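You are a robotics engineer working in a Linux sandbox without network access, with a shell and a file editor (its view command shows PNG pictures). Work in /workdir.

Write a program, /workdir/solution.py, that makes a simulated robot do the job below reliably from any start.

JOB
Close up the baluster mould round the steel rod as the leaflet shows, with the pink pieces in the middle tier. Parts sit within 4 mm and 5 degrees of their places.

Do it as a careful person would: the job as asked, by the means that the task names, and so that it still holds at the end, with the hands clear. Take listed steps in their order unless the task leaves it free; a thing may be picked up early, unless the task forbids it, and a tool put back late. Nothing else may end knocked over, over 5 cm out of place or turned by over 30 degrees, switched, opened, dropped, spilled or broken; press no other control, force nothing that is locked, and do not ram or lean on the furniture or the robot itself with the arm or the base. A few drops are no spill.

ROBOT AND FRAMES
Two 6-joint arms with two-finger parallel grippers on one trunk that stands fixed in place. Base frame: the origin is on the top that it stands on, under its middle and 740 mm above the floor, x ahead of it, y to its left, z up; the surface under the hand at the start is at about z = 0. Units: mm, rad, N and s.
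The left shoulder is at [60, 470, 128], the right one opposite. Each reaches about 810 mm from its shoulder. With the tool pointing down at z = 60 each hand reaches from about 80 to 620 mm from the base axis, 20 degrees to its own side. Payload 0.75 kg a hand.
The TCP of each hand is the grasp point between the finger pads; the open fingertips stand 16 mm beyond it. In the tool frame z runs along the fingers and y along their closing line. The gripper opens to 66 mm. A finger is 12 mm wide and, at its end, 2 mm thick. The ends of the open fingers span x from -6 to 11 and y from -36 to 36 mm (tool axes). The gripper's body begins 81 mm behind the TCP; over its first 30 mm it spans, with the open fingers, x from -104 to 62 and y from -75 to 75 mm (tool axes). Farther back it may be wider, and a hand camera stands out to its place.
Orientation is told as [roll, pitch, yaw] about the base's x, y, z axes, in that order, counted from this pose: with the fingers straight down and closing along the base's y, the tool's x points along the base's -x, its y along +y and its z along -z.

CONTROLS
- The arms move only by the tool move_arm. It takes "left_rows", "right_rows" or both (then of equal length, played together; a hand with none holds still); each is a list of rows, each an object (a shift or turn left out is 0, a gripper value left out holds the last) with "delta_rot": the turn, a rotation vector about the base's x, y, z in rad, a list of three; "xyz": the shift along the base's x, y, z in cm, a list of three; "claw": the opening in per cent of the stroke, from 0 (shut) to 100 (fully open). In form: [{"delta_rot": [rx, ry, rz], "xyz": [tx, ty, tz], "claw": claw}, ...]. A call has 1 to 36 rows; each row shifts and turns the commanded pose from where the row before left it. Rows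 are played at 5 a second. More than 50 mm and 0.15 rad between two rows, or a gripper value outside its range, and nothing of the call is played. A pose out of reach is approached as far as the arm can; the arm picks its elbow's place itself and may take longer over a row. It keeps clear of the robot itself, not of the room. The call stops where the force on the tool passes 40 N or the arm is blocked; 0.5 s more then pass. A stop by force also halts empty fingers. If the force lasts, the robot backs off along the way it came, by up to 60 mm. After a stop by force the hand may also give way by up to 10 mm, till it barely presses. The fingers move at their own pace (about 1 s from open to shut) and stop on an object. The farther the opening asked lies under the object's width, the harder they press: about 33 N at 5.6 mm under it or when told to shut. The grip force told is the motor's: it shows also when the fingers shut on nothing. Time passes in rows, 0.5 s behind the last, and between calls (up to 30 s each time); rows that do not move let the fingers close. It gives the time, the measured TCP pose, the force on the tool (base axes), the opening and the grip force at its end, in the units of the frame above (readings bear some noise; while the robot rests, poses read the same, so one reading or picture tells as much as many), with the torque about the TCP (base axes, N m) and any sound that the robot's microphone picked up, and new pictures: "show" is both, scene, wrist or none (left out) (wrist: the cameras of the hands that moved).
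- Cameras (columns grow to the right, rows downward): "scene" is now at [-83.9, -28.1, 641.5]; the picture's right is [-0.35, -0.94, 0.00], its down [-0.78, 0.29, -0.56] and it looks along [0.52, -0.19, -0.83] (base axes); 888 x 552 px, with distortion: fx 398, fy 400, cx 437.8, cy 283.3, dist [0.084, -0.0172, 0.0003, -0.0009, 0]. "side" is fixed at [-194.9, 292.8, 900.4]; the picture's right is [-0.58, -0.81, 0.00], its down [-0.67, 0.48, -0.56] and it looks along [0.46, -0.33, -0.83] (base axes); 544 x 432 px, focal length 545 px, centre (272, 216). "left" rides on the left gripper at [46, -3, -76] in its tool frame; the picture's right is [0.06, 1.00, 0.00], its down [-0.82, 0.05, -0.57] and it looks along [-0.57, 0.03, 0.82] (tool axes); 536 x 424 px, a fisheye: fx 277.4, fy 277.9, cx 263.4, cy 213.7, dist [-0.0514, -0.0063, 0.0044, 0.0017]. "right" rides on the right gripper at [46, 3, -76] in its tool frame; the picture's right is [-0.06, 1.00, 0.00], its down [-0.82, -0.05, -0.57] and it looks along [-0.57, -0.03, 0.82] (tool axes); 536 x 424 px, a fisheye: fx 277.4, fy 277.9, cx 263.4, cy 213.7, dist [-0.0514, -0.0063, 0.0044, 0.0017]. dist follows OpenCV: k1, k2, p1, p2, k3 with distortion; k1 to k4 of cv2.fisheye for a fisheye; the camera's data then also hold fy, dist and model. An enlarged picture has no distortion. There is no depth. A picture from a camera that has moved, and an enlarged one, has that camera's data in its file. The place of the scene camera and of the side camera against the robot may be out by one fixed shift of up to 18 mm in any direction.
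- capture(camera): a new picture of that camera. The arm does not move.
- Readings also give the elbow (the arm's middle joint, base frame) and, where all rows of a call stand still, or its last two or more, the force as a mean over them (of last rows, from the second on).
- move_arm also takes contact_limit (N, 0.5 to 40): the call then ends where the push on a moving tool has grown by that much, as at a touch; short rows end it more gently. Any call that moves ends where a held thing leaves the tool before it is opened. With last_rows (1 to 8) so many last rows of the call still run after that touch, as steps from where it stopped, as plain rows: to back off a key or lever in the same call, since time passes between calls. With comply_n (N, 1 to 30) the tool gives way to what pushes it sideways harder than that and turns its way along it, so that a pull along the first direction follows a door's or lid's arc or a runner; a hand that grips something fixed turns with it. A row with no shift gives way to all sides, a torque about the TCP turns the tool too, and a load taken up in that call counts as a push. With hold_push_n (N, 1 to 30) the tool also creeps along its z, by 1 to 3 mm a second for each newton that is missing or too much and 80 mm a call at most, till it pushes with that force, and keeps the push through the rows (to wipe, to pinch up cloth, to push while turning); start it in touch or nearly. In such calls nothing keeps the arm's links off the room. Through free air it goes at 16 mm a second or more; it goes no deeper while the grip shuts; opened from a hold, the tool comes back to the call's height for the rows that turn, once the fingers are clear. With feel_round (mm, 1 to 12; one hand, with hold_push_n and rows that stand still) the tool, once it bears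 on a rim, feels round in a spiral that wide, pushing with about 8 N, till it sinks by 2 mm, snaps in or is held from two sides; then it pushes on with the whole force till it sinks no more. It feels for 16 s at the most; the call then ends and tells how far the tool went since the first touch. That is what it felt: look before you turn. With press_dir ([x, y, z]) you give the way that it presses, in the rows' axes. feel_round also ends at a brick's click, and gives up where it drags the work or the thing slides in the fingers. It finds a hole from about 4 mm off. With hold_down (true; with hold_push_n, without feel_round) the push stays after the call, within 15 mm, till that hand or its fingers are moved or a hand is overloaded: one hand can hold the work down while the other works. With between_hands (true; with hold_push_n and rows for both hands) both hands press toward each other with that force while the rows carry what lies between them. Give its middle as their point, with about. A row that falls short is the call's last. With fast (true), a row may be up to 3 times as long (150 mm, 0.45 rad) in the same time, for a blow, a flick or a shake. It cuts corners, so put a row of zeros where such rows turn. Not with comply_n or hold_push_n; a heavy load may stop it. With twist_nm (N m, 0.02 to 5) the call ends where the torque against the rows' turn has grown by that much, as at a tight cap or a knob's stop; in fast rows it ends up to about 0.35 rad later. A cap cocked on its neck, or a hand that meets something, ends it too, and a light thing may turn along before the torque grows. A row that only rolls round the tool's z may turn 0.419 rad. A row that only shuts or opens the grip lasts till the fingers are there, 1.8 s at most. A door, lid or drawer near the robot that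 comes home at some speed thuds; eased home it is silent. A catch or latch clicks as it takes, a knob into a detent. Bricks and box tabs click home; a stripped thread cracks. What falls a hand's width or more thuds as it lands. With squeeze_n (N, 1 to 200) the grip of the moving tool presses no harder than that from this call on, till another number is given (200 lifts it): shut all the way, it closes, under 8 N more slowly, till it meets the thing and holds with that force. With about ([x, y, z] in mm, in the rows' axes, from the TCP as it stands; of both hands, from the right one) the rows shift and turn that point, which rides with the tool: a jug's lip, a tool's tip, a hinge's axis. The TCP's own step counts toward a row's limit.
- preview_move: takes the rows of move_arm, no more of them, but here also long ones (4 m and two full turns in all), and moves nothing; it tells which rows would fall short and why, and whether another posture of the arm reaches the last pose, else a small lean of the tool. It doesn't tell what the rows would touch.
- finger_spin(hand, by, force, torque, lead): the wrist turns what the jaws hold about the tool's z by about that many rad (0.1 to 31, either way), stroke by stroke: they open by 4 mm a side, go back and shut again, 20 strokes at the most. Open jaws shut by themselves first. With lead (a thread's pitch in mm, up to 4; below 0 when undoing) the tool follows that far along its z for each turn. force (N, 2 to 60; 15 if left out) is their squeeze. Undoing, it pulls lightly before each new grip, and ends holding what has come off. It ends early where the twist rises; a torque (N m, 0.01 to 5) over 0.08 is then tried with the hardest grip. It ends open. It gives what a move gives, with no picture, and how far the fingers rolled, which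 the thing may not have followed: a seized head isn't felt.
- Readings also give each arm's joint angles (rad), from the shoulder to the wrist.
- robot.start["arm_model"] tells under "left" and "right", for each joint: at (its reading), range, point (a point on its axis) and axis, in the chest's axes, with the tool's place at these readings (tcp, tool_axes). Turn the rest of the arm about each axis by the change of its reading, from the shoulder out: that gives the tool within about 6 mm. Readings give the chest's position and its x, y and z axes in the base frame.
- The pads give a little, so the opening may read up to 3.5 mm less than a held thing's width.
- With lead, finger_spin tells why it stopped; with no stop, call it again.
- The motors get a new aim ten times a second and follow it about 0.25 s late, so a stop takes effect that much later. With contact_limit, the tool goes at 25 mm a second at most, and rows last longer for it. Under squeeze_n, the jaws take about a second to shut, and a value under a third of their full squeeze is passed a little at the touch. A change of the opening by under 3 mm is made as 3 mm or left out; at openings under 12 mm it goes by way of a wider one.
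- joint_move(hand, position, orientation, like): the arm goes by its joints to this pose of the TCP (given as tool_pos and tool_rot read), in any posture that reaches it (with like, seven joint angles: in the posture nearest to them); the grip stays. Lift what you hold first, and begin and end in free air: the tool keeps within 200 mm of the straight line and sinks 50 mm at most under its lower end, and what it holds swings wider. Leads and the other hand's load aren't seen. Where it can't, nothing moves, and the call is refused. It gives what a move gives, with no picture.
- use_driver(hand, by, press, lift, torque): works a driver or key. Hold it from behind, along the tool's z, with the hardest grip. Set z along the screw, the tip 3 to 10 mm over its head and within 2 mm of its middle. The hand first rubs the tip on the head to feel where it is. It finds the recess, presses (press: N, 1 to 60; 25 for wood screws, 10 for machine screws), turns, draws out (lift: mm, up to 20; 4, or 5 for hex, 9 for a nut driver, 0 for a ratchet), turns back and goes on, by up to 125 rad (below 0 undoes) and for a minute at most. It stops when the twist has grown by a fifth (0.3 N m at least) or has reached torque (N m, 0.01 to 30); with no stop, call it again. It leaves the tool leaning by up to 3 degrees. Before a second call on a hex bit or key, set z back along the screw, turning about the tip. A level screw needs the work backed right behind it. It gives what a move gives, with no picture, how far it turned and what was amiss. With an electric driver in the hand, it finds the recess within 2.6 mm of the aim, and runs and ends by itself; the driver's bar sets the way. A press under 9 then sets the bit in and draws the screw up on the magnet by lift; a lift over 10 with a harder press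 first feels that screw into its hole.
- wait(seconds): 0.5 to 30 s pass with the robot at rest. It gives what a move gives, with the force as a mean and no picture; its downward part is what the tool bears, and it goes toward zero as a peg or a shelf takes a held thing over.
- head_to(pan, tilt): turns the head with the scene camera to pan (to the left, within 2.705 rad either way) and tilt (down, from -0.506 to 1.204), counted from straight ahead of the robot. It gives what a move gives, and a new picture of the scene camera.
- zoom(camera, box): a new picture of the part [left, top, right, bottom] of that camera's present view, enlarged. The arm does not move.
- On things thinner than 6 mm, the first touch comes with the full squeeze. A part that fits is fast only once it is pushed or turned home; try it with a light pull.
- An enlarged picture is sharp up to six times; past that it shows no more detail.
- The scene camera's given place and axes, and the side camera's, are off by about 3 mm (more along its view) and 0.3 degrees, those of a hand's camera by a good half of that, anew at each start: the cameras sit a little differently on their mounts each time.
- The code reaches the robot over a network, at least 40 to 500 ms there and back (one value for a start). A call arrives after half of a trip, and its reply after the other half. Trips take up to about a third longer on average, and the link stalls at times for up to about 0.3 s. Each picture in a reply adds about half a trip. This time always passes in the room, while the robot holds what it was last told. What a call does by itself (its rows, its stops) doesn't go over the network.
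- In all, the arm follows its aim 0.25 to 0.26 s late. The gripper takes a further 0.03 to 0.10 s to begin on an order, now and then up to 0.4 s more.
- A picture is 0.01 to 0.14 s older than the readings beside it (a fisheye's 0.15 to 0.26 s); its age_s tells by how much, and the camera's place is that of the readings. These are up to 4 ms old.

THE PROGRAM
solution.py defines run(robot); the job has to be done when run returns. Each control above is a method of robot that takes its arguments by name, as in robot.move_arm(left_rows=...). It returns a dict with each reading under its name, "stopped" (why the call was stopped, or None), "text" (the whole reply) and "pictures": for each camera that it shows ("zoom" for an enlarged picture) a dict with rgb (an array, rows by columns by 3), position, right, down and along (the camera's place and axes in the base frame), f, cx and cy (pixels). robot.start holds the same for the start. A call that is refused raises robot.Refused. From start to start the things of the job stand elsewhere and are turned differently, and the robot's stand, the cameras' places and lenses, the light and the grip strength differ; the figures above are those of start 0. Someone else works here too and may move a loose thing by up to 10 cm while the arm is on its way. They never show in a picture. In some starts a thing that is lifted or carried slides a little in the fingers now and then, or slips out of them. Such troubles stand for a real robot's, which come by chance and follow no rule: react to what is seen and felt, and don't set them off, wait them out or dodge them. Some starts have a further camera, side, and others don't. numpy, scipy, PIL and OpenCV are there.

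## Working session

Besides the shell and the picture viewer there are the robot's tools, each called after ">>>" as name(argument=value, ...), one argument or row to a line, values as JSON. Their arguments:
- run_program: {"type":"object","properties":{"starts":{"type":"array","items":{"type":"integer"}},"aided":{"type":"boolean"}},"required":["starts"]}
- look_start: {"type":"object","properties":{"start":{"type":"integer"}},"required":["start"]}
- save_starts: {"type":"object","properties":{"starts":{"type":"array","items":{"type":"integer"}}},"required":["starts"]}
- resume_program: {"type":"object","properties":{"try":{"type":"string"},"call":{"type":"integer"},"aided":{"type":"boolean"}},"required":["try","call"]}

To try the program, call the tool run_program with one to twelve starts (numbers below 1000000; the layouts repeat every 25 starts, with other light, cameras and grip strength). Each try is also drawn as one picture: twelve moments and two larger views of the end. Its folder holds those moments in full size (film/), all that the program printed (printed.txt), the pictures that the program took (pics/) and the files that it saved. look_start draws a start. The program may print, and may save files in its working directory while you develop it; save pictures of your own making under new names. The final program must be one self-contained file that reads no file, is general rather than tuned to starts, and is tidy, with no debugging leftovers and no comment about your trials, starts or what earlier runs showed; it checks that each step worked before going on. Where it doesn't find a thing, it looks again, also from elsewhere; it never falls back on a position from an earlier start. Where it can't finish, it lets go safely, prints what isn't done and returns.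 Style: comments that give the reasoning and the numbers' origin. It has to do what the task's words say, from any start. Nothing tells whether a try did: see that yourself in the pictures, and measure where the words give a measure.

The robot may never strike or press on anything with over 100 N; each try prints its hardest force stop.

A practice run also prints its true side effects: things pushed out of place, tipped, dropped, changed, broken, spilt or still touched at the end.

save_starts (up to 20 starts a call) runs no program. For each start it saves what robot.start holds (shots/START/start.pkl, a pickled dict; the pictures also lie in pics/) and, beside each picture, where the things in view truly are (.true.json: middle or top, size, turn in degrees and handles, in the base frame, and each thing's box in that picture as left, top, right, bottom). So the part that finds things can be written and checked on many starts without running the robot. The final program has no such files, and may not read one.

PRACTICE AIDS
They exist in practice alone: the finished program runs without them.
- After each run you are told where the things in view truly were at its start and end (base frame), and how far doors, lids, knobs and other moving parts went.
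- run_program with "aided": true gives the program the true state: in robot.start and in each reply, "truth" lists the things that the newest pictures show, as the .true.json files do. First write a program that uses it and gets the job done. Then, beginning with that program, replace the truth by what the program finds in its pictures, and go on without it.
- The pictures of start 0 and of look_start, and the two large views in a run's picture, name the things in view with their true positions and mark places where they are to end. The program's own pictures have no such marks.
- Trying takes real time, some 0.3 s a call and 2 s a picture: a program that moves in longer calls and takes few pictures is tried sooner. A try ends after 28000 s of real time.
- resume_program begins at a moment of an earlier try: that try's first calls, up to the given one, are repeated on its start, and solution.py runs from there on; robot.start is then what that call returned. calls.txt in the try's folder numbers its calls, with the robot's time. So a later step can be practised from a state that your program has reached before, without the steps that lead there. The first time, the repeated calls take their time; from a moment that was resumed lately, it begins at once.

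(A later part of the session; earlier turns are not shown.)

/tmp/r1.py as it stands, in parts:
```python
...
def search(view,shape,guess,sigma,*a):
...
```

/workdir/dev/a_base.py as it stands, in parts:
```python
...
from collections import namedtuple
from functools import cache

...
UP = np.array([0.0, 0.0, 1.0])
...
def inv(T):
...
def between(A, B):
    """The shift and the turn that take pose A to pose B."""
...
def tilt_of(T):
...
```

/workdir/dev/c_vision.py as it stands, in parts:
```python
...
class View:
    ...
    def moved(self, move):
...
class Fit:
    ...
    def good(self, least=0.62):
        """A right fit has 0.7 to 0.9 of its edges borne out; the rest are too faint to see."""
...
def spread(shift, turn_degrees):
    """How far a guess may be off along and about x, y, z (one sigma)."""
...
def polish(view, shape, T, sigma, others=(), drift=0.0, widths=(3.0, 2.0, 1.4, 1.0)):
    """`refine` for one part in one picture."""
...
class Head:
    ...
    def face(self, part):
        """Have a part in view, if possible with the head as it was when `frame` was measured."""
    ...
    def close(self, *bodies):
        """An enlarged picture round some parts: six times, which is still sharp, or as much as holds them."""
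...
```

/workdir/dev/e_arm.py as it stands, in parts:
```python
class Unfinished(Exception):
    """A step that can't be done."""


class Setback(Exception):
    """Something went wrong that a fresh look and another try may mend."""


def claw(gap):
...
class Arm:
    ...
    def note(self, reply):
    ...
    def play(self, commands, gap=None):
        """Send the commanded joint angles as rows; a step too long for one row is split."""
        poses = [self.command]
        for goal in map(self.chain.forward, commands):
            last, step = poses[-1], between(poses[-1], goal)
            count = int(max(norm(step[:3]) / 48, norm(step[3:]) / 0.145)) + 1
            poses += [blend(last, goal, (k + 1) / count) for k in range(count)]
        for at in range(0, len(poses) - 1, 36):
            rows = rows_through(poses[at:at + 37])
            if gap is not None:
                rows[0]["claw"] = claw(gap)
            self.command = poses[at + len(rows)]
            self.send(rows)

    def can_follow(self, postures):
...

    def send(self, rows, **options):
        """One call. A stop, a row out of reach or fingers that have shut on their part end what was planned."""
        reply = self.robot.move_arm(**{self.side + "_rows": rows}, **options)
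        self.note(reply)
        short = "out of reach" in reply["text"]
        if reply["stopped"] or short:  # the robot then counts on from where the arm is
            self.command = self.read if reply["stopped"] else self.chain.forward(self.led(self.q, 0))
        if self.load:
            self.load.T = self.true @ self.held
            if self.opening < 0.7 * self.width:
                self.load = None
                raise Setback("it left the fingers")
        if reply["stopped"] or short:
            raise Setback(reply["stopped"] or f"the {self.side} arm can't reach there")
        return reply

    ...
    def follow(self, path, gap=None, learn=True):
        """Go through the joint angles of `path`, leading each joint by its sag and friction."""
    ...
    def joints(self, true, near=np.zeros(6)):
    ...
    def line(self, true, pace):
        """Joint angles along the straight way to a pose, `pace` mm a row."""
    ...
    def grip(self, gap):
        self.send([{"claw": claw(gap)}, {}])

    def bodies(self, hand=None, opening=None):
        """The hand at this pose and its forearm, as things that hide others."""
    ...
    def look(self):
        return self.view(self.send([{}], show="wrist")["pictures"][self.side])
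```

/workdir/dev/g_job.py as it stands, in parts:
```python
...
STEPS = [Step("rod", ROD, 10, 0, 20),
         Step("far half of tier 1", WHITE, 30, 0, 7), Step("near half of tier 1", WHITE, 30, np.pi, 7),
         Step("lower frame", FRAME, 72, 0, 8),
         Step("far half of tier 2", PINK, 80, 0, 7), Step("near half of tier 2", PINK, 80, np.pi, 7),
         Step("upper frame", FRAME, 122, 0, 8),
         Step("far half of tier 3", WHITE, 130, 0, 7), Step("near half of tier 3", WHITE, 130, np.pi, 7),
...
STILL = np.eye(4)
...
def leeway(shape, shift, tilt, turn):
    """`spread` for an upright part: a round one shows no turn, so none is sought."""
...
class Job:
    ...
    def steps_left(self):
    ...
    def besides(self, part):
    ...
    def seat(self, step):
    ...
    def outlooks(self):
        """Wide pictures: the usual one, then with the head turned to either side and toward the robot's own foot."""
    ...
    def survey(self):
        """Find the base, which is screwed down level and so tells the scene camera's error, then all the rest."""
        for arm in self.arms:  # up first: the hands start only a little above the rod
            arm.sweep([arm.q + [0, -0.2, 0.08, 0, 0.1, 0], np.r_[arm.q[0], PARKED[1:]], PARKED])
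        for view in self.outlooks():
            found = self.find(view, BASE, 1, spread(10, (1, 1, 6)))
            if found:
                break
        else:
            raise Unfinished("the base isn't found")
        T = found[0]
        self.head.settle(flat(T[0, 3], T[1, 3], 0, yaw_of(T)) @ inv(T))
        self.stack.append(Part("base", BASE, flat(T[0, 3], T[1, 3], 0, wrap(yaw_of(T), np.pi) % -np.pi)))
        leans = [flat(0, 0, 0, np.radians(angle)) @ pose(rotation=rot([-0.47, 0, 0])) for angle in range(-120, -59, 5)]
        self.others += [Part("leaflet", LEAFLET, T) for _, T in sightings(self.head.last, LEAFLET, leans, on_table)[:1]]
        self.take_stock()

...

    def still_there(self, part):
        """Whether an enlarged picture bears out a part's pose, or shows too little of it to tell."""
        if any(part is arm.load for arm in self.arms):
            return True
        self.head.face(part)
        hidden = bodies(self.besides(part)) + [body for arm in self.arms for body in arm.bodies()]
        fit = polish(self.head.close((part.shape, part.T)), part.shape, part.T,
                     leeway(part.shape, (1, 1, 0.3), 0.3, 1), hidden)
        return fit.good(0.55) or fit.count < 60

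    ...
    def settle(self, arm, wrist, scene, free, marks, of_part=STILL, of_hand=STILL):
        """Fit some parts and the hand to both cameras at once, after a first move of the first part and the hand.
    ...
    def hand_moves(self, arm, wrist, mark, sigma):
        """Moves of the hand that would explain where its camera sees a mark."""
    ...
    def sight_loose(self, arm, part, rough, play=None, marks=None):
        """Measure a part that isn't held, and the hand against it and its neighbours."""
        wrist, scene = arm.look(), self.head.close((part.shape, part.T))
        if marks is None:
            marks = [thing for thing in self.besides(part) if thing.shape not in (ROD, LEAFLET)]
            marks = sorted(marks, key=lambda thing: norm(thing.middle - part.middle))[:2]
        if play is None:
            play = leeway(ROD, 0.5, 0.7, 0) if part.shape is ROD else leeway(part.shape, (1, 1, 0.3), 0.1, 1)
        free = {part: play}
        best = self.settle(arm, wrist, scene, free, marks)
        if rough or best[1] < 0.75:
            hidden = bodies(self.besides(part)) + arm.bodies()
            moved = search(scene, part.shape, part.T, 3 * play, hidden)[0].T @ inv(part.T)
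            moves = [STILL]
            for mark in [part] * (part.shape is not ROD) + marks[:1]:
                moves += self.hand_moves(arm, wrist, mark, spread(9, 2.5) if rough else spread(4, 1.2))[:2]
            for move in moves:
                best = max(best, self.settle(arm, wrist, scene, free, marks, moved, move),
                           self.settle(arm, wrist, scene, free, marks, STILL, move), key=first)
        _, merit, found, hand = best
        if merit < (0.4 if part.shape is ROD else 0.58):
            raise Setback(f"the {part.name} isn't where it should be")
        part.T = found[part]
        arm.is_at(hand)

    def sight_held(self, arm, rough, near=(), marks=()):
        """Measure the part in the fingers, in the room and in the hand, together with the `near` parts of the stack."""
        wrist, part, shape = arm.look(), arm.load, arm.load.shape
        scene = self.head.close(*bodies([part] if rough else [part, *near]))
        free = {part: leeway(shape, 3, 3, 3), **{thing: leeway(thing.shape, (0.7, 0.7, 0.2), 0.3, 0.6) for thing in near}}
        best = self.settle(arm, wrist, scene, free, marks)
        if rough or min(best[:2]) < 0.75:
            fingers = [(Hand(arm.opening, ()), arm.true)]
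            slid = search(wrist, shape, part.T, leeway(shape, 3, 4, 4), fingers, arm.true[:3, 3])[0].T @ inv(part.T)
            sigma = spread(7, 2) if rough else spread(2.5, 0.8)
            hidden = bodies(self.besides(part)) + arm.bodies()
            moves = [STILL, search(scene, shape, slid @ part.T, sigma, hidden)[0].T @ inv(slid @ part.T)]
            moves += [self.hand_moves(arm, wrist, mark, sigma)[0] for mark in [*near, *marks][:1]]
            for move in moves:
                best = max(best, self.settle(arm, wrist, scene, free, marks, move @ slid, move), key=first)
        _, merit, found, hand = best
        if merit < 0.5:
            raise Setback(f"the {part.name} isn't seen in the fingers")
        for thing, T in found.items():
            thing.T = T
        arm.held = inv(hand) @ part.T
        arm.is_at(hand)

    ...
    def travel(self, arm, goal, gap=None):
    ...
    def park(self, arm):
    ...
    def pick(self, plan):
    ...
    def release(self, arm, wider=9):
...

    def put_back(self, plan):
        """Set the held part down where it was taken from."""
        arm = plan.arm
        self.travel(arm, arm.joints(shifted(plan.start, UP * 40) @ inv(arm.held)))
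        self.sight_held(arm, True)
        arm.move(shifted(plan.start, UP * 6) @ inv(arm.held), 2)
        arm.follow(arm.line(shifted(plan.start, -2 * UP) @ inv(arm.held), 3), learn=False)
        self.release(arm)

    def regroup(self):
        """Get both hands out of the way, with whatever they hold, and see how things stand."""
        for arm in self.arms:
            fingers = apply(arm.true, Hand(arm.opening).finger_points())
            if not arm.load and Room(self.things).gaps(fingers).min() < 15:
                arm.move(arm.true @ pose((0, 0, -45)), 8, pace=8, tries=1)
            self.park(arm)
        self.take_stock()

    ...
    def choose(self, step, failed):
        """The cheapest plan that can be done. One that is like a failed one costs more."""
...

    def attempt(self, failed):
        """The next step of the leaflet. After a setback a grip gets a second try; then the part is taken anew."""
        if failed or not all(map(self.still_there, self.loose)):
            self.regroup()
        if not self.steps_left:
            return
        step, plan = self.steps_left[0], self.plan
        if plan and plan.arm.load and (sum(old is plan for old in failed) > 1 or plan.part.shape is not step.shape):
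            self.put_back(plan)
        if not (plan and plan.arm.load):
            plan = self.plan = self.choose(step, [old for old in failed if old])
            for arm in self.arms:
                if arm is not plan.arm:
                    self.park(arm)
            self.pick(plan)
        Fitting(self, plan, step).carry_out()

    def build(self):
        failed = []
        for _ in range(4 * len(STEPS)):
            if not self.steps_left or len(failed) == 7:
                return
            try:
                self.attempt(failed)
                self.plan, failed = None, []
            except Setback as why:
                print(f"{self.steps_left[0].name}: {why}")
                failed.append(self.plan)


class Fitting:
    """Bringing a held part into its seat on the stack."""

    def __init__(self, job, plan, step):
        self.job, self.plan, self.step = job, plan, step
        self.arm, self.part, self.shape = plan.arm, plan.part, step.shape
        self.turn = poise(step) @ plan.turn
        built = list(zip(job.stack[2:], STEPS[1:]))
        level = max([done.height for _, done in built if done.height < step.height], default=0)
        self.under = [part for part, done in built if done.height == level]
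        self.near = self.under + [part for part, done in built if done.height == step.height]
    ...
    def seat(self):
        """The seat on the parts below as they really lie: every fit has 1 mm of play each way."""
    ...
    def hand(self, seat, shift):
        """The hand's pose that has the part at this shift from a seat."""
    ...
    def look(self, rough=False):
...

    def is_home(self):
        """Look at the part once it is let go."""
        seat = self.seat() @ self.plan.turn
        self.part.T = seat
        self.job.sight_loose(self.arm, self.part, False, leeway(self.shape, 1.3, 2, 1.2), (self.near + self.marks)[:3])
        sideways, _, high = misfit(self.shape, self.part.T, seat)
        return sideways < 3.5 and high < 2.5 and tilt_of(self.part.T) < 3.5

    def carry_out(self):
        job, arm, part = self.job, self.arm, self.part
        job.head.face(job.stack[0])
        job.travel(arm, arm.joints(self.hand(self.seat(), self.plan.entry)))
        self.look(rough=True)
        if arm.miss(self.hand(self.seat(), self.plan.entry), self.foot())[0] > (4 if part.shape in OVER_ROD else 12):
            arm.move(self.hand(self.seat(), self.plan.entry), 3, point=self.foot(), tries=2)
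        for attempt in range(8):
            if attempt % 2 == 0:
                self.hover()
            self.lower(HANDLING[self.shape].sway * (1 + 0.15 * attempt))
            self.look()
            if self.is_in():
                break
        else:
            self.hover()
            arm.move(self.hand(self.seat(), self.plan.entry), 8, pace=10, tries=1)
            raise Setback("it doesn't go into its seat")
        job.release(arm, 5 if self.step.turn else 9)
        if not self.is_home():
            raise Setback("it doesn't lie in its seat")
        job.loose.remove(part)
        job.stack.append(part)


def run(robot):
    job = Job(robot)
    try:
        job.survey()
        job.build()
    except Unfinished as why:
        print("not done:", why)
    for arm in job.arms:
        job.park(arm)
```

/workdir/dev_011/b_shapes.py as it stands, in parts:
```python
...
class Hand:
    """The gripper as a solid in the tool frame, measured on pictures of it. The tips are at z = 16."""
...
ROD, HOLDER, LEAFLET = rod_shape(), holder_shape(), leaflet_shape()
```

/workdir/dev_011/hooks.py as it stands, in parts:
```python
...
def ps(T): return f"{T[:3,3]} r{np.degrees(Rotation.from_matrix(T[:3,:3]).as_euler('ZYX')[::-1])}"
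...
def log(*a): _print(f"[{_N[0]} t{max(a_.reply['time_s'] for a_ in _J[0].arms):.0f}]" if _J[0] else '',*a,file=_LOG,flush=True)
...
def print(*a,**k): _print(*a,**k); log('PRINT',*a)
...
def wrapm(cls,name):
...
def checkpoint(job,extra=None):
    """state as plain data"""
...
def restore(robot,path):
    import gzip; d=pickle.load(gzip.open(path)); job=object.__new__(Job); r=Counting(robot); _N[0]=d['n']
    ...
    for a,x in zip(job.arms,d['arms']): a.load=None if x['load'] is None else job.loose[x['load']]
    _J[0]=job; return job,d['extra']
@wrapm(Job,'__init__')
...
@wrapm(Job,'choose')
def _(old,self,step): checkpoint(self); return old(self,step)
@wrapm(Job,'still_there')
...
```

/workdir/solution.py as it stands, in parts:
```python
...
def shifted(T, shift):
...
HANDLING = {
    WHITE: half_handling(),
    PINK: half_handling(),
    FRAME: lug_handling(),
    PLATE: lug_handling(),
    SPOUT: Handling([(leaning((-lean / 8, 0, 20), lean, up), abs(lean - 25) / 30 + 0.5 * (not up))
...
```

```bash
cd /workdir && cat dev/c_vision.py; cat dev/replay.txt; cat /tmp/r1.py; ls
```

```text
# ----------------------------------------------------------------------------- pictures
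# Hue (degrees), saturation and value of each paint, in a picture scaled so that the table is grey at 1.
PAINTS = {
    "white": ((-60, 300), (0, 0.13), (1.35, 9)),
    "paper": ((-60, 300), (0, 0.13), (1.5, 9)),
    "pink": ((-14, 11), (0.17, 0.6), (0.7, 9)),
    "orange": ((8, 29), (0.63, 1), (0.4, 9)),
    "brown": ((13, 31), (0.33, 0.63), (0.4, 1.5)),
    "yellow": ((32, 58), (0.3, 1), (0.6, 9)),
    "green": ((100, 160), (0.14, 1), (0.3, 9)),
    "blue": ((198, 238), (0.18, 1), (0.3, 9)),
    "steel": ((-60, 300), (0, 0.3), (0.55, 9)),
}


def table_grey(rgb):
    """The table fills most of a wide picture, so the middle of the dull pixels gives the camera's cast."""
    hsv = cv2.cvtColor(np.ascontiguousarray(rgb[..., :3]), cv2.COLOR_RGB2HSV)
    return np.median(rgb[(hsv[..., 1] < 70) & (hsv[..., 2] > 58) & (hsv[..., 2] < 150)][:, :3], 0)


class View:
    """One picture and its camera. `frame` moves the camera's told place into the frame worked in."""

    def __init__(self, picture, frame=np.eye(4), grey=(96, 88, 84)):
        axes = np.stack([picture[k] for k in ("right", "down", "along")], 1)
        self.T = frame @ pose(picture["position"], Rotation.from_matrix(axes).as_matrix())
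        self.focal = np.array([picture["f"], picture.get("fy", picture["f"])])
        self.centre = np.array([picture["cx"], picture["cy"]]) - 0.5  # pixel centres count from 0
        self.dist = np.asarray(picture.get("dist", np.zeros(5)), float)
        self.fisheye = picture.get("model") == "fisheye"
        self.rgb = np.ascontiguousarray(picture["rgb"][..., :3])
        self.size = np.array(self.rgb.shape[1::-1])
        self.smooth = cv2.GaussianBlur(self.rgb.astype(np.float32), (0, 0), 0.8)
        self.hsv = cv2.cvtColor(self.smooth / np.float32(grey), cv2.COLOR_RGB2HSV)
        self.hsv[..., 0] = (self.hsv[..., 0] + 60) % 360 - 60
        self.gaps = {}

    @property
    def eye(self):
        return self.T[:3, 3]

    def moved(self, move):
        view = copy.copy(self)
        view.T = move @ self.T
        return view

    def paint(self, colour):
        low, high = np.array(PAINTS[colour], float).T
        return cv2.inRange(self.hsv, low, high) > 0

    def edge_gaps(self, colour):
        """For each of 8 directions, every pixel's distance from the nearest such edge that borders this paint."""
        if colour not in self.gaps:
            dx, dy = (cv2.Sobel(self.smooth, cv2.CV_32F, *d) for d in ((1, 0), (0, 1)))
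            channel = (dx * dx + dy * dy).argmax(-1)[..., None]
            dx, dy = (np.take_along_axis(d, channel, -1)[..., 0] for d in (dx, dy))
            edges = cv2.Canny(dx.astype(np.int16), dy.astype(np.int16), 12, 24, L2gradient=True) > 0
            painted = cv2.morphologyEx(self.paint(colour).astype(np.uint8), cv2.MORPH_OPEN, np.ones((2, 2)))
            edges &= cv2.dilate(painted, np.ones((9, 9))) > 0
            angle = np.arctan2(dy, dx)
            kinds = [edges & (abs(wrap(angle - k * np.pi / 8, np.pi)) < 0.35) for k in range(8)]
            self.gaps[colour] = np.stack([cv2.distanceTransform((~e).astype(np.uint8), cv2.DIST_L2, 3) for e in kinds])
        return self.gaps[colour]

    def project(self, points):
        q = (points - self.eye) @ self.T[:3, :3]
        k = self.dist
        if self.fisheye:
            r = np.maximum(radius_of(q), 1e-9)
            t = np.arctan2(r, q[..., 2])
            s = np.minimum(t * t, 2.0)
            xy = q[..., :2] * (t * (1 + s * (k[0] + s * (k[1] + s * (k[2] + s * k[3])))) / r)[..., None]
        else:
            xy = q[..., :2] / np.maximum(q[..., 2:], 1.0)
            x, y = xy[..., 0], xy[..., 1]
            s = np.minimum(x * x + y * y, 3.0)
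            skew = np.stack([2 * k[2] * x * y + k[3] * (s + 2 * x * x), 2 * k[3] * x * y + k[2] * (s + 2 * y * y)], -1)
            xy = xy * (1 + s * (k[0] + s * (k[1] + s * k[4])))[..., None] + skew
        return xy * self.focal + self.centre

    def shows(self, pixels, margin=4):
        inside = np.all((pixels > margin) & (pixels < self.size - 1 - margin), -1)
        if self.fisheye:  # the lens draws a circle as wide as the picture
            inside &= np.linalg.norm(pixels - self.centre, axis=-1) < self.size[0] / 2 - margin
        return inside

    def rays(self, pixels):
        K = np.array([[self.focal[0], 0, self.centre[0]], [0, self.focal[1], self.centre[1]], [0, 0, 1]])
        undo = cv2.fisheye.undistortPoints if self.fisheye else cv2.undistortPoints
        xy = undo(np.asarray(pixels, float).reshape(-1, 1, 2), K, self.dist)[:, 0]
        return np.c_[xy, np.ones(len(xy))] @ self.T[:3, :3].T

    def on_level(self, pixels, z):
        rays = self.rays(pixels)
        return self.eye + rays * (z - self.eye[2]) / np.minimum(rays[:, 2:], -1e-3)

    def scale(self, point):
        """Pixels a millimetre at this point."""
        return self.focal[0] / norm(point - self.eye)


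def sample(image, pixels):
    grid = pixels.reshape(len(pixels), -1, 2).astype(np.float32)
    values = cv2.remap(image, grid[..., 0], grid[..., 1], cv2.INTER_LINEAR, borderMode=cv2.BORDER_REPLICATE)
    return values.reshape(pixels.shape[:-1] + image.shape[2:])


RAY_STEPS = np.r_[0.6, 1.2, 2, 3, np.arange(4.5, 30, 1.5), np.arange(30, 130, 3.0), np.arange(130, 250, 6.0),
                  np.arange(250, 560, 20.0)]


def unhidden(points, eye, bodies):
    """Which points no body, given as (shape, pose), hides from the eye."""
    length = np.linalg.norm(eye - points, axis=1, keepdims=True)
    rays = (eye - points) / length
    free = np.ones(len(points), bool)
    for shape, T in bodies:
        # Only the steps inside a ball round the body are tested.
        toward = apply(T, shape.middle) - points
        nearest = np.sum(toward * rays, 1, keepdims=True)
        chord = (shape.reach + 1) ** 2 - np.sum(toward ** 2, 1, keepdims=True) + nearest ** 2
        ray, step = np.nonzero(((RAY_STEPS - nearest) ** 2 < chord) & (RAY_STEPS < 0.85 * length) & free[:, None])
        free[ray[shape.solid(apply(inv(T), points[ray] + rays[ray] * RAY_STEPS[step, None]))]] = False
    return free


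class Edges:
    """The edges of a part that one view can see, with how they move in the picture when the part does."""

    def __init__(self, view, shape, T, others, about):
        points, tangents = shape.edges(apply(inv(T), view.eye))
        world = apply(T, points)
        keep = view.shows(view.project(world))
        keep[keep] = unhidden(world[keep], view.eye, [(shape, T)] + list(others))
        world, tangents = world[keep], tangents[keep] @ T[:3, :3].T
        along = view.project(world + 0.5 * tangents) - view.project(world - 0.5 * tangents)
        length = np.linalg.norm(along, axis=1)
        clear = length > 0.25 * view.scale(about)  # an edge seen end on tells nothing
        self.view, self.local, world = view, points[keep][clear], world[clear]
        self.pixels = view.project(world)
        self.along = along[clear] / length[clear, None]
        self.normal = self.along @ np.array([[0.0, 1.0], [-1.0, 0.0]])
        shift = np.stack([view.project(world + 0.5 * e) - view.project(world - 0.5 * e) for e in np.eye(3)], -1)
        self.motion = np.concatenate([shift, np.cross((world - about)[:, None], shift)], -1)
        self.across = np.einsum("nk,nkj->nj", self.normal, self.motion)

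    def peaks(self, span):
        """Colour steps within `span` pixels across each edge point: their offsets, and weights from 0 to 1."""
        offsets = np.arange(-span - 2, span + 3, dtype=float)
        grid = (self.pixels[:, None, None] + offsets[:, None, None] * self.normal[:, None, None]
                + np.array([-3, -1.5, 0, 1.5, 3])[:, None] * self.along[:, None, None])
        profile = sample(self.view.smooth, grid).mean(2)
        slope = np.linalg.norm(profile[:, 2:] - profile[:, :-2], axis=-1)
        before, here, after = slope[:, :-2], slope[:, 1:-1], slope[:, 2:]
        top = (here > before) & (here >= after)
        fine = 0.5 * (before - after) / np.minimum(before - 2 * here + after, -1e-6)
        # Grain and the table's streaks give steps of up to about 6 grey levels.
        return offsets[2:-2] + np.where(top, fine, 0), np.where(top, here ** 4 / (here ** 4 + 8.0 ** 4), 0)


class Fit:
    """A part's pose, the share of its visible edges that the picture bears out, and their number."""

    def __init__(self, T, support=0.0, count=0):
        self.T, self.support, self.count = T, support, count

    def good(self, least=0.62):
        """A right fit has 0.7 to 0.9 of its edges borne out; the rest are too faint to see."""
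        return self.support >= least and self.count >= 20


def spread(shift, turn_degrees):
    """How far a guess may be off along and about x, y, z (one sigma)."""
    return np.maximum(np.r_[np.broadcast_to(shift, 3), np.radians(np.broadcast_to(turn_degrees, 3))], 1e-5)


def refine(sights, about, sigma, drift=0.0, widths=(3.0, 2.0, 1.4, 1.0)):
    """Pull edges onto the nearest colour steps, by up to two rigid moves round the point `about`.

    A sight is (view, shape, pose, what may hide it, signs). The signs say how each move shifts that shape against
    that camera: +1 for the move of the part itself, -1 for the move of the hand that carries the camera.
    `sigma` holds the moves softly to zero, or to -`drift`. Returns the moves and a Fit for each sight.
    """
    moves = [np.eye(4)] * (len(sigma) // 6)
    fits = [Fit(sight[2]) for sight in sights]
    for width in widths:
        seen = []
        for fit, (view, shape, T, others, signs) in zip(fits, sights):
            for move, sign in zip(moves, signs):
                T = {1: move, 0: np.eye(4), -1: inv(move)}[sign] @ T
            edges = Edges(view, shape, T, others, about)
            fit.support, fit.count = 0.0, len(edges.pixels)
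            if fit.count:
                seen.append((fit, np.kron(signs, edges.across), *edges.peaks(int(3 * width) + 1)))
        step = np.zeros(len(sigma))
        for _ in range(8):
            stiffness, pull = np.diag(sigma ** -2.0), -(drift + step) / sigma ** 2
            for fit, J, offsets, strength in seen:
                miss = offsets - (J @ step)[:, None]
                likely = strength * np.exp(-0.5 * (miss / width) ** 2)
                best = np.arange(len(J)), likely.argmax(1)
                weighted = J.T * likely[best] / 1.5 ** 2  # points on one edge share their error: 1.5 pixels each
                stiffness, pull = stiffness + weighted @ J, pull + weighted @ miss[best]
                fit.support = float(likely[best].mean())
            step += np.linalg.solve(stiffness, pull)
        moves = [nudged(move, part, about) for move, part in zip(moves, step.reshape(-1, 6))]
        drift = drift + step
    return moves, fits


def polish(view, shape, T, sigma, others=(), drift=0.0, widths=(3.0, 2.0, 1.4, 1.0)):
    """`refine` for one part in one picture."""
    (move,), (fit,) = refine([(view, shape, T, others, (1,))], apply(T, shape.middle), sigma, drift, widths)
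    fit.T = move @ T
    return fit


def search(view, shape, guess, sigma, others=(), pivot=None):
    """Fits of the part round a rough guess, best first: an annealed swarm of poses on the edge maps, then `refine`.

    The guess's turn is uncertain about `pivot`, which for a hand's camera is the hand and not the part.
    """
    about = apply(guess, shape.middle)
    edges = Edges(view, shape, guess, others, about)
    if len(edges.pixels) < 12:
        return [Fit(guess)]
    rng = np.random.default_rng(len(edges.pixels))
    some = rng.permutation(len(edges.pixels))[:160]
    pixels, motion = edges.pixels[some], edges.motion[some].reshape(-1, 6)
    kind = np.round(np.arctan2(edges.normal[some, 1], edges.normal[some, 0]) * 8 / np.pi).astype(int) % 8
    gaps = view.edge_gaps(shape.colour)
    root = np.diag(sigma)
    if pivot is not None:
        root[:3, 3:] = np.cross(root[3:, 3:].T, about - pivot).T
    # Stir the swarm by equal amounts in the picture, whichever way the pose changes.
    stiffness = root.T @ motion.T @ motion @ root / len(pixels)

    def merit(swarm, width):
        at = pixels + (swarm @ root.T @ motion.T).reshape(len(swarm), -1, 2)
        u, v = np.moveaxis(np.clip(np.round(at), 0, view.size - 1).astype(int), -1, 0)
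        return (1 / (1 + (gaps[kind, v, u] / width) ** 2)).mean(1) - 0.004 * (swarm ** 2).sum(1)

    swarm = rng.normal(size=(4000, 6)) * 1.2
    swarm[0] = 0
    widths = np.geomspace(np.clip(0.3 * np.sqrt(np.trace(stiffness)), 3, 14), 1.8, 9)
    score = merit(swarm, widths[0])
    tribes = []
    while len(tribes) < 6 and score.max() > -9:
        tribes.append(swarm[score.argmax()])
        apart = swarm - tribes[-1]
        score[np.einsum("ni,ij,nj->n", apart, stiffness, apart) < (1.5 * widths[0]) ** 2] = -10
    found = []
    for leader in tribes:
        kin = leader[None]
        for width in widths:
            stir = np.linalg.cholesky(np.linalg.inv(stiffness / (0.55 * width) ** 2 + 4 * np.eye(6)))
            kin = np.r_[kin, kin[rng.integers(len(kin), size=300)] + rng.normal(size=(300, 6)) @ stir.T]
            score = merit(kin, width)
            kin = kin[np.argsort(-score)[:10]]
        found.append((score.max(), kin[0]))
    found.sort(key=lambda f: -f[0])
    loose = np.sqrt((root ** 2).sum(1))
    fits = [polish(view, shape, nudged(guess, root @ step, about), loose, others, root @ step, (4, 3, 2, 1.4, 1))
            for step in [np.zeros(6)] + [step for _, step in found[:3]]]
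    return sorted(fits, key=lambda fit: -fit.support)


def silhouette(pixels, size):
    """The patch that these closely set pixels cover."""
    patch = np.zeros(size[::-1], np.uint8)
    patch[tuple(pixels[np.all((pixels >= 0) & (pixels < size), 1)].T[::-1])] = 1
    return cv2.morphologyEx(patch, cv2.MORPH_CLOSE, np.ones((5, 5)))


def sightings(view, shape, stances, within, known=()):
    """Rough poses of a part in a wide picture, best first: its silhouette is slid over its paint.

    `stances` are the poses tried, all round the origin; `within` tells which places on the table count.
    What the `known` bodies cover is left out.
    """
    rim = 300
    mask = view.paint(shape.colour)
    if shape.colour == "white":  # in an arm's shadow white is no brighter than the lit table, so compare it nearby
        value = view.hsv[..., 2]
        mask = (view.hsv[..., 1] < 0.13) & (value > 1.35 / 80 * cv2.medianBlur(np.uint8(value * 80), 81).clip(55))
    if shape.colour == "paper":  # fill in the drawings
        mask = cv2.morphologyEx(mask.astype(np.uint8), cv2.MORPH_CLOSE, np.ones((1, 45)))
    mask = np.pad(mask.astype(np.float32), rim, constant_values=0.4)  # what can't be seen speaks neither way
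    for other, T in known:
        pixels = np.round(view.project(apply(T, other.filling))).astype(int) + rim
        mask[silhouette(pixels, view.size + 2 * rim) > 0] = 0.25
    level = apply(stances[0], shape.middle)[2]
    cell = int(np.clip(0.7 * shape.reach, 24, 60))
    found = []
    for u in range(0, view.size[0], cell):
        for v in range(0, view.size[1], cell):
            centre = view.on_level([u + cell / 2, v + cell / 2], level)[0]
            if (mask[rim + v:rim + v + cell, rim + u:rim + u + cell] > 0.5).mean() < 0.08 or not within(centre, 100):
                continue
            for stance in stances:
                middle = apply(stance, shape.middle)
                T = shifted(stance, (centre - middle) * [1, 1, 0])
                pixels = np.round(view.project(apply(T, shape.filling))).astype(int)
                low, high = pixels.min(0) - 6, pixels.max(0) + 7
                slide = int(0.75 * cell)
                window = mask[max(rim + low[1] - slide, 0):rim + high[1] + slide,
                              max(rim + low[0] - slide, 0):rim + high[0] + slide]
                if window.shape != tuple(high - low + 2 * slide)[::-1]:
                    continue
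                inside = silhouette(pixels - low, high - low)
                around = cv2.dilate(inside, np.ones((9, 9))) - inside
                weights = inside / inside.sum() - 0.8 * around / around.sum()  # a neighbour may fill a bit of the rim
                score = cv2.matchTemplate(window, weights.astype(np.float32), cv2.TM_CCORR)
                _, best, _, at = cv2.minMaxLoc(score)
                middle = apply(T, shape.middle)
                there = view.on_level(view.project(middle) + at - slide, middle[2])[0]
                if best > 0.3 and within(there, 0):
                    found.append((best, shifted(T, there - middle)))
    return sorted(found, key=lambda f: -f[0])


class Head:
    """The scene camera. `frame` takes out the error of its told place, once the base has been seen."""

    def __init__(self, robot):
        self.robot, self.frame = robot, np.eye(4)
        self.picture = self.first = robot.start["pictures"]["scene"]
        self.home = self.angles = tuple(robot.start["head pan, tilt"])
        self.grey = table_grey(self.picture["rgb"])

    @property
    def last(self):
        return View(self.picture, self.frame, self.grey)

    def wide(self, angles):
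        """A new picture with the head at this pan and tilt."""
        if angles == self.angles:
            reply = self.robot.capture(camera="scene")
        else:
            reply = self.robot.head_to(pan=float(angles[0]), tilt=float(angles[1]))
        self.picture, self.angles = reply["pictures"]["scene"], angles
        return self.last

    def settle(self, frame):
        """Take the present view, with this correction, as the usual one."""
        self.frame, self.first, self.home = frame, self.picture, self.angles

    def face(self, part):
        """Have a part in view, if possible with the head as it was when `frame` was measured."""
        view, angles = View(self.first, self.frame), self.home
        if view.shows(view.project(apply(part.T, part.shape.points))).mean() < 0.8:
            toward = part.middle - view.eye
            angles = (np.arctan2(toward[1], toward[0]), min(np.arctan2(-toward[2], radius_of(toward)), 1.2))
        if angles != self.angles:
            self.wide(angles)

    def close(self, *bodies):
        """An enlarged picture round some parts: six times, which is still sharp, or as much as holds them."""
        view = self.last
        pixels = view.project(np.concatenate([apply(T, shape.points) for shape, T in bodies]))
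        low, high = pixels.min(0) - 14, pixels.max(0) + 14
        size = np.round(view.size * np.clip(((high - low) / view.size).max(), 1 / 6, 1))
        corner = np.round(np.clip((low + high - size) / 2, 0, view.size - size))
        reply = self.robot.zoom(camera="scene", box=[int(v) for v in np.r_[corner, corner + size]])
        return View(reply["pictures"]["zoom"], self.frame, self.grey)


# replay(run, first call): a robot that gives the recorded replies; state(run, cp): the job at a checkpoint
exec(open('/workdir/dev/idlib.txt').read())
import os,gzip
def pictures(run):
    R={r[0]:r for r in recs(run+'/rec.pkl')}; files=sorted((f[:-4] for f in glob.glob(run+'/pics/*.png') if not os.path.basename(f).startswith('000')),key=lambda f:int(os.path.basename(f).split('_')[0]))
    P={}
    for l in open(run+'/calls.txt'):
        k,name=int(l.split()[0]),l.split()[3]
        if name in('zoom','capture','head_to') or (k in R and R[k][2].get('show')): P[k]=files.pop(0) if files else None
    return R,P
class Replay:
    Refused=RuntimeError
    def __init__(s,run,k):
        s.R,s.P=pictures(run); s.k=k; pic=lambda n:load(f'{run}/pics/000_{n}')
        s.start=dict(FakeRobot(int(run.split('start')[1])%25).start)
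    def __getattr__(s,name):
        def f(**a):
            s.k+=1; rep=dict(s.R[s.k][3]) if s.k in s.R else {}
            if s.k in s.P: rep['pictures']={s.P[s.k].split('_')[-1]:load(s.P[s.k])}
            return rep
        return f
def state(run,cp,hooks='/workdir/dev/hooks.py'):
    run=glob.glob('/workdir/runs/'+run)[0]; os.makedirs('/tmp/rp',exist_ok=True); os.chdir('/tmp/rp')
    if 'restore' not in globals(): exec(open(hooks).read(),globals())
    job,extra=restore(Replay(run,cp),f'{run}/cp{cp:04d}.gz')
    if extra:
        plan=Plan(0,job.arms[extra['arm']],job.loose[extra['part']],*extra['rest']); return job,plan
    return job,None
exec(open('/workdir/dev/replay.txt').read())
job,plan=state('012_start3',364)
_search=search
def search(view,shape,guess,sigma,*a):
    r=_search(view,shape,guess,sigma,*a); _print(view.fisheye,shape.colour,[(round(f.support,2),f.count,dd(guess,f.T)) for f in r]); return r
try: Fitting(job,plan,job.steps_left[0]).carry_out()
except Setback as e: _print(e)
for s in _S['settles']: _print(s[0][:2],[(round(f.support,2),f.count) for f in s[5]])
build.sh
dev
dev_011
dev_old
mont.sh
pics
runs
shots
solution.py
start0
v
```

```bash
cd /workdir && python3 - <<'EOF'
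import re
p='dev/g_job.py'; s=open(p).read()
def rep(a,b):
    global s
    assert s.count(a)==1,(s.count(a),a); s=s.replace(a,b)
def between_(a,b,new):
    global s
    i=s.index(a); j=s.index(b,i); s=s[:i]+new+s[j:]

between_('    def still_there(self, part):','        for view in self.outlooks():\n            for shape, name', '''    def close_up(self, part):
        """An enlarged picture of a part, and what may hide it there."""
        self.head.face(part)
        hidden = bodies(self.besides(part)) + [body for arm in self.arms for body in arm.bodies()]
        return self.head.close((part.shape, part.T)), hidden

    def still_there(self, part):
        """Whether an enlarged picture bears out a part's pose, or shows too little of it to tell."""
        if any(part is arm.load for arm in self.arms):
            return True
        view, hidden = self.close_up(part)
        fit = polish(view, part.shape, part.T, leeway(part.shape, (1, 1, 0.3), 0.3, 1), hidden)
        return fit.good(0.55) or fit.count < 60

    def trace(self, part):
        """Follow up a part that was let go or lost: it may be near its last place, askew in its seat, or home."""
        step, fits = self.steps_left[0], []
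        for part.T in (part.T, self.seat(step)):
            view, hidden = self.close_up(part)
            fits.append(search(view, part.shape, part.T, leeway(part.shape, 4, 4, 4), hidden)[0])
        best = max(fits, key=lambda fit: fit.support * fit.good())
        tilt = 2 if part.shape is ROD else 0.3  # only the rod can lean in its seat
        home = polish(view, part.shape, part.T, leeway(part.shape, (1, 1, 0.3), tilt, 1), hidden)
        if part.shape is step.shape and home.good(max(best.support - 0.04, 0.62)):
            part.T = home.T
            self.seated(part)
        elif best.good(0.66):
            part.T = best.T
        else:
            self.loose.remove(part)

    def seated(self, part):
        self.loose.remove(part)
        self.stack.append(part)

    def take_stock(self):
        """With the arms parked: keep the things that are still in their places, and look for the rest."""
        astray = [plan.part for plan in [self.plan] if plan and not plan.arm.load and plan.part in self.loose]
        self.others = [thing for thing in self.others if thing.shape is LEAFLET or self.still_there(thing)]
        self.loose = [part for part in self.loose if part in astray or self.still_there(part)]
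        while len(self.stack) > 1 and not self.still_there(self.stack[-1]):
            astray.insert(0, self.stack.pop())
            self.loose.append(astray[0])
        for part in astray:
            self.trace(part)
''')

between_('            fingers = [(Hand(arm.opening, ()), arm.true)]\n            slid','        _, merit, found, hand = best\n        if merit < 0.5:', '''            # Between the pads a part can slide along the tool's x and z and turn about its y.
            slid = search(wrist.moved(inv(arm.true)), shape, arm.held, spread((5, 1, 5), (2, 7, 2)),
                          [(Hand(arm.opening, ()), STILL)], 10 * UP)[0].T
            sigma = spread(7, 2) if rough else spread(2.5, 0.8)
            hidden = bodies(self.besides(part)) + arm.bodies()
            by_marks = [self.hand_moves(arm, wrist, mark, sigma)[0] for mark in [*near, *marks][:1]]
            far = abs(between(arm.held, slid) / spread(2, 2)).max() > 1
            for T in [arm.true @ slid] + [part.T] * int(far):
                for move in [STILL, search(scene, shape, T, sigma, hidden)[0].T @ inv(T), *by_marks]:
                    best = max(best, self.settle(arm, wrist, scene, free, marks, move @ T @ inv(part.T), move), key=first)
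''')

rep('''        job.loose.remove(part)
        job.stack.append(part)
''','''        job.seated(part)
''')
rep('''        job.release(arm, 5 if self.step.turn else 9)
''','''        if part.shape is ROD:
            self.set_upright()
        job.release(arm, 5 if self.step.turn else 9)
''')
rep('''    def is_home(self):''','''    def set_upright(self):
        """The rod's hole lets it lean by 2 degrees, which would take its middle 3 mm off."""
        for _ in range(3):
            if tilt_of(self.part.T) < 0.8:
                return
            self.arm.move(self.hand(self.seat(), UP), 0.8, tries=1)
            self.look()

    def is_home(self):''')

between_('    def attempt(self, failed):','class Fitting:','''    def attempt(self, failed):
        """The next step of the leaflet. After a setback a grip gets a second try; then the part is taken anew."""
        step, plan = self.steps_left[0], self.plan
        if plan and plan.arm.load and (sum(old is plan for old in failed) > 1 or plan.part.shape is not step.shape):
            self.put_back(plan)
        if not (plan and plan.arm.load):
            plan = self.plan = self.choose(step, [old for old in failed if old])
            for arm in self.arms:
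                if arm is not plan.arm:
                    self.park(arm)
            self.pick(plan)
        Fitting(self, plan, step).carry_out()
        self.plan = None

    def build(self):
        """Step by step, with a fresh look at everything after a setback, when a part has been moved, and at the end."""
        failed, most = [], 1
        while len(failed) < 8:
            try:
                if failed or not self.steps_left or not all(map(self.still_there, self.loose)):
                    self.regroup()
                if not self.steps_left:
                    return
                if len(self.stack) <= most:
                    self.attempt(failed)
            except Setback as why:
                print("setback:", why)
                failed.append(self.plan)
            if len(self.stack) > most:
                failed, most = [], len(self.stack)

    def wind_up(self):
        """Leave nothing in the fingers, and the hands clear."""
        for arm in self.arms:
            if arm.load:
                with suppress(Setback):
                    self.put_back(self.plan)
            with suppress(Setback):
                self.park(arm)


''')
i=s.index('def run(robot):')
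s=s[:i]+'''def run(robot):
    job = Job(robot)
    try:
        job.survey()
        job.build()
    except (Unfinished, Setback, robot.Refused) as why:
        print("stopped:", why)
    job.wind_up()
    if job.steps_left:
        print("not done:", ", ".join(step.name for step in job.steps_left))
    else:
        print("the mould is closed")
'''
open(p,'w').write(s)
p='dev/a_base.py'; s=open(p).read()
rep('from functools import cache','from contextlib import suppress\nfrom functools import cache'); open(p,'w').write(s)
p='dev/hooks.py'; s=open(p).read()
rep("def _(old,self,step): checkpoint(self); return old(self,step)","def _(old,self,step,failed):\n    checkpoint(self); t0=_time.process_time(); r=old(self,step,failed); log(f'  choose {_time.process_time()-t0:.1f}s'); return r\n@wrapm(Job,'rehearse')\ndef _(old,self,plan,step):\n    r=old(self,plan,step)\n    if not r: log('  REHEARSE failed',plan.arm.side,f'{plan.cost:.1f}')\n    return r\n@wrapm(Job,'trace')\ndef _(old,self,part):\n    old(self,part); log('TRACE',part.name,'stack' if part in self.stack else 'loose' if part in self.loose else 'lost',ps(part.T))")
rep("    _J[0]=job; return job,d['extra']","    job.plan=None; _J[0]=job; return job,d['extra']")
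open(p,'w').write(s)
EOF
./build.sh; cat dev/idlib.txt | head -40; cat dev/t_plan.txt; time python3 /tmp/r1.py
```

```text
1673 solution.py
exec(open('/workdir/dev/tools.py').read()); exec(open('/workdir/dev/layouts.py').read())
def plot(sets,w=450,h=200,line=True,title=''):
    im=np.full((h,w,3),255,np.uint8); X=np.concatenate([s[0] for s in sets]); Y=np.concatenate([s[1] for s in sets])
    f=lambda x,y:np.c_[10+(x-X.min())/(np.ptp(X)+1e-9)*(w-20),h-10-(y-Y.min())/(np.ptp(Y)+1e-9)*(h-30)].astype(np.int32)
    for (x,y),col in zip(sets,((0,0,220),(220,0,0),(0,150,0),(0,0,0))):
        p=f(x,y)
        if line: cv2.polylines(im,[p],False,col,1,cv2.LINE_AA)
        for a in p: cv2.circle(im,tuple(a.tolist()),2,col,-1)
    cv2.putText(im,f"{title} x {X.min():.1f}..{X.max():.1f} y {Y.min():.2f}..{Y.max():.2f}",(5,13),0,.42,(0,0,0),1,cv2.LINE_AA); cv2.rectangle(im,(0,0),(w-1,h-1),(128,128,128)); return im
def recs(path):
    f=open(path,'rb'); o=[]
    while True:
        try: o.append(pickle.load(f))
        except EOFError: return o
def series(run,n,side):
    r=FakeRobot(n); arm=Arm(r,side); cmd=arm.read.copy(); ch=arm.chain; out=[]; qc=arm.q
    for k,name,args,rep,_ in recs(f'/workdir/runs/{run}/rec.pkl'):
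        rows=args.get(side+'_rows')
        if rows is None and name!='wait': continue
        qs=[]
        for row in rows or []:
            cmd=nudged(cmd,np.r_[np.array(row.get('xyz',[0,0,0]))*10,row.get('delta_rot',[0,0,0])],cmd[:3,3]); qc=ch.inverse(cmd,qc); qs.append(qc)
        arm.note(rep); q=arm.q; T=ch.forward(q)
        J=np.stack([between(T,ch.forward(q+e*1e-5))/1e-5 for e in np.eye(6)],1); J[:3]/=1000
        tau=J.T@np.r_[rep[side+'_ft_force'],rep[side+'_torque']]
        out.append(dict(k=k,t=rep['time_s'],qc=qc,q=q,tau=tau,rows=len(rows or []),qs=qs,qj=np.array(rep[side+'_joint angles'])))
    return out
exec(open('/workdir/dev/tools.py').read()); exec(open('/workdir/dev/layouts.py').read())
def desc(p):
    G=p.grasp; lean=np.degrees(np.arccos(-G[2,2])); up=G[2,0]>0
    return f"{p.arm.side[0]}{lean:.0f}{'u' if up else 'd'}:{p.cost:.1f}"
for n in map(int,sys.argv[1:]):
    things=layout(n); r=FakeRobot(n); arms=[Arm(r,'left'),Arm(r,'right')]; B=things[-1].T; loose=list(things); out=[]; t0=time.time()
    for st in STEPS:
        seat=B@flat(0,0,st.height,st.turn)
        c=[p for p in loose if p.shape is st.shape]
        P=plans(arms,c,seat@poise(st),things,np.array([-84,-28,641.]),[p] if st.turn else ())
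        if not P: out.append('NONE'); p=c[0]
        else: out.append(desc(P[0])); p=P[0].part
        p.T=seat; loose.remove(p)
    print(n,round(time.time()-t0),' '.join(out))
True white [(0.58, 225, array([  6.4,  -8.8, -11. ,  12.5,   0.8,   6.9])), (0.57, 224, array([  6.1,  -8.8, -10.9,  12.5,   0.5,   7. ])), (0.54, 207, array([  6.2,  -8.8, -10.9,  12.4,   0.6,   7. ])), (0.54, 207, array([  6.2,  -8.8, -10.9,  12.4,   0.7,   7. ]))]
True blue [(0.86, 144, array([ 0.2, -9.2, 12.1, -1.4, -0.8,  0.6])), (0.86, 144, array([ 0.2, -9.2, 12.1, -1.3, -0.8,  0.6])), (0.86, 144, array([ 0.2, -9.2, 12.1, -1.3, -0.8,  0.6])), (0.5, 145, array([ 1. , -3. , -0.9, -1.6, -1.5,  1.4]))]
False white [(0.53, 289, array([ 8.4,  7.2, -9.3,  3.2, -3.8, -0.5])), (0.53, 289, array([ 8.5,  7.3, -9.4,  3.2, -3.8, -0.5])), (0.53, 290, array([ 8.4,  7.2, -9.2,  3.1, -3.8, -0.5])), (0.22, 310, array([ 6.3,  0.5, -4.9,  0.6, -4. ,  0.1]))]
False white [(0.98, 321, array([ 1.2,  8.1, -8.8,  2.6,  0.6, -0.4])), (0.98, 321, array([ 1.2,  8.1, -8.8,  2.6,  0.6, -0.4])), (0.98, 321, array([ 1.2,  8.1, -8.8,  2.6,  0.6, -0.4])), (0.29, 338, array([ 5.1,  1.8, -1.9,  2.1, -4.5, -0.8]))]
something holds the left arm back
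(np.float64(0.48165032365411853), np.float64(0.352866370659636)) [(0.65, 205), (0.14, 345), (0.37, 148), (0.81, 195), (0.25, 243), (0.89, 163), (0.36, 7), (0.0, 0)]
(np.float64(0.49400906882349827), np.float64(0.37289459489760446)) [(0.61, 205), (0.2, 313), (0.33, 120), (0.82, 183), (0.23, 239), (0.89, 163), (0.67, 4), (0.0, 0)]
(np.float64(0.602240543152651), np.float64(0.5472269657549048)) [(0.56, 231), (0.57, 332), (0.55, 118), (0.83, 205), (0.33, 221), (0.89, 160), (0.48, 8), (0.0, 0)]
(np.float64(0.697139826912045), np.float64(0.49681401327353486)) [(0.62, 222), (0.43, 318), (0.85, 160), (0.81, 220), (0.8, 222), (0.89, 162), (0.49, 19), (0.0, 0)]
(np.float64(0.48165032365411825), np.float64(0.3528663706596364)) [(0.65, 205), (0.14, 345), (0.37, 148), (0.81, 195), (0.25, 243), (0.89, 163), (0.36, 7), (0.0, 0)]
(np.float64(0.7949730327276363), np.float64(0.8163873920930576)) [(0.66, 205), (0.98, 343), (0.83, 174), (0.82, 224), (0.82, 223), (0.89, 163), (0.33, 45), (0.0, 0)]
(np.float64(0.7951347338358531), np.float64(0.8172462125131139)) [(0.66, 205), (0.98, 353), (0.84, 175), (0.82, 236), (0.81, 223), (0.89, 163), (0.32, 46), (0.0, 0)]
real	0m3.818s
user	0m4.459s
sys	0m0.143s
```

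```bash
cd /workdir && cat > /tmp/ed.py <<'EOF'
class Ed:
    def __init__(s,p): s.p='/workdir/dev/'+p; s.s=open(s.p).read()
    def rep(s,a,b):
        assert s.s.count(a)==1,(s.s.count(a),a); s.s=s.s.replace(a,b); s.save()
    def span(s,a,b,new):
        i=s.s.index(a); j=s.s.index(b,i) if b else len(s.s); s.s=s.s[:i]+new+s.s[j:]; s.save()
    def save(s): open(s.p,'w').write(s.s)
EOF
cp /tmp/ed.py dev/ed.txt
python3 - <<'EOF'
exec(open('/workdir/dev/ed.txt').read())
g=Ed('g_job.py')
g.span('    def build(self):','class Fitting:','''    def build(self):
        """Step by step, with a fresh look at everything after a setback, when a part has been moved, and at the end."""
        failed = []
        for _ in range(3 * len(STEPS)):
            try:
                if failed or not self.steps_left or not all(map(self.still_there, self.loose)):
                    self.regroup()
                if not self.steps_left:
                    return
                self.attempt(failed)
                failed = []
            except Setback as why:
                print("setback:", why)
                failed.append(self.plan)
                if len(failed) == 8:
                    return

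    def wind_up(self):
        """Leave nothing in the fingers, and the hands clear."""
        for arm in self.arms:
            if arm.load:
                with suppress(Setback):
                    self.put_back(self.plan)
            with suppress(Setback):
                self.park(arm)


''')
g.span('    def put_back(self, plan):','    def regroup','''    def put_back(self, plan):
        """Set the held part down where it was taken from; by the readings alone if the cameras don't make it out."""
        arm, way = plan.arm, HANDLING[plan.part.shape]
        self.travel(arm, arm.joints(shifted(plan.start, UP * way.lift) @ inv(arm.held)))
        self.head.face(plan.part)
        with suppress(Setback):
            self.sight_held(arm, True)
        arm.move(shifted(plan.start, UP * 6) @ inv(arm.held), 2)
        arm.follow(arm.line(shifted(plan.start, -2 * UP) @ inv(arm.held), 3), learn=False)
        self.release(arm)

''')
g.rep("except (Unfinished, Setback, robot.Refused) as why:","except (Setback, robot.Refused) as why:")
g.rep('raise Unfinished("the base isn\'t found")','raise Setback("the base isn\'t found")')
e=Ed('e_arm.py')
e.span('class Unfinished','class Setback','')
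e.rep('''            self.command = poses[at + len(rows)]
            self.send(rows)
''','''            self.send(rows, poses[at + len(rows)])
''')
e.span('    def send(self, rows, **options):','        short =','''    def send(self, rows, command, **options):
        """One call, whose rows end at `command`. A stop, a row out of reach or a lost part ends what was planned."""
        reply = self.robot.move_arm(**{self.side + "_rows": rows}, **options)
        self.note(reply)
        self.command = command
''')
e.rep('self.send([{"claw": claw(gap)}, {}])','self.send([{"claw": claw(gap)}, {}], self.command)')
e.rep('self.send([{}], show="wrist")','self.send([{}], self.command, show="wrist")')
EOF
grep -n Unfinished dev/[a-z]_*.py dev/hooks.py; ./build.sh dev/hooks.py; python3 -m pyflakes solution.py 2>&1 | head
```

```text
1808 solution.py
python3.13: No module named pyflakes
```

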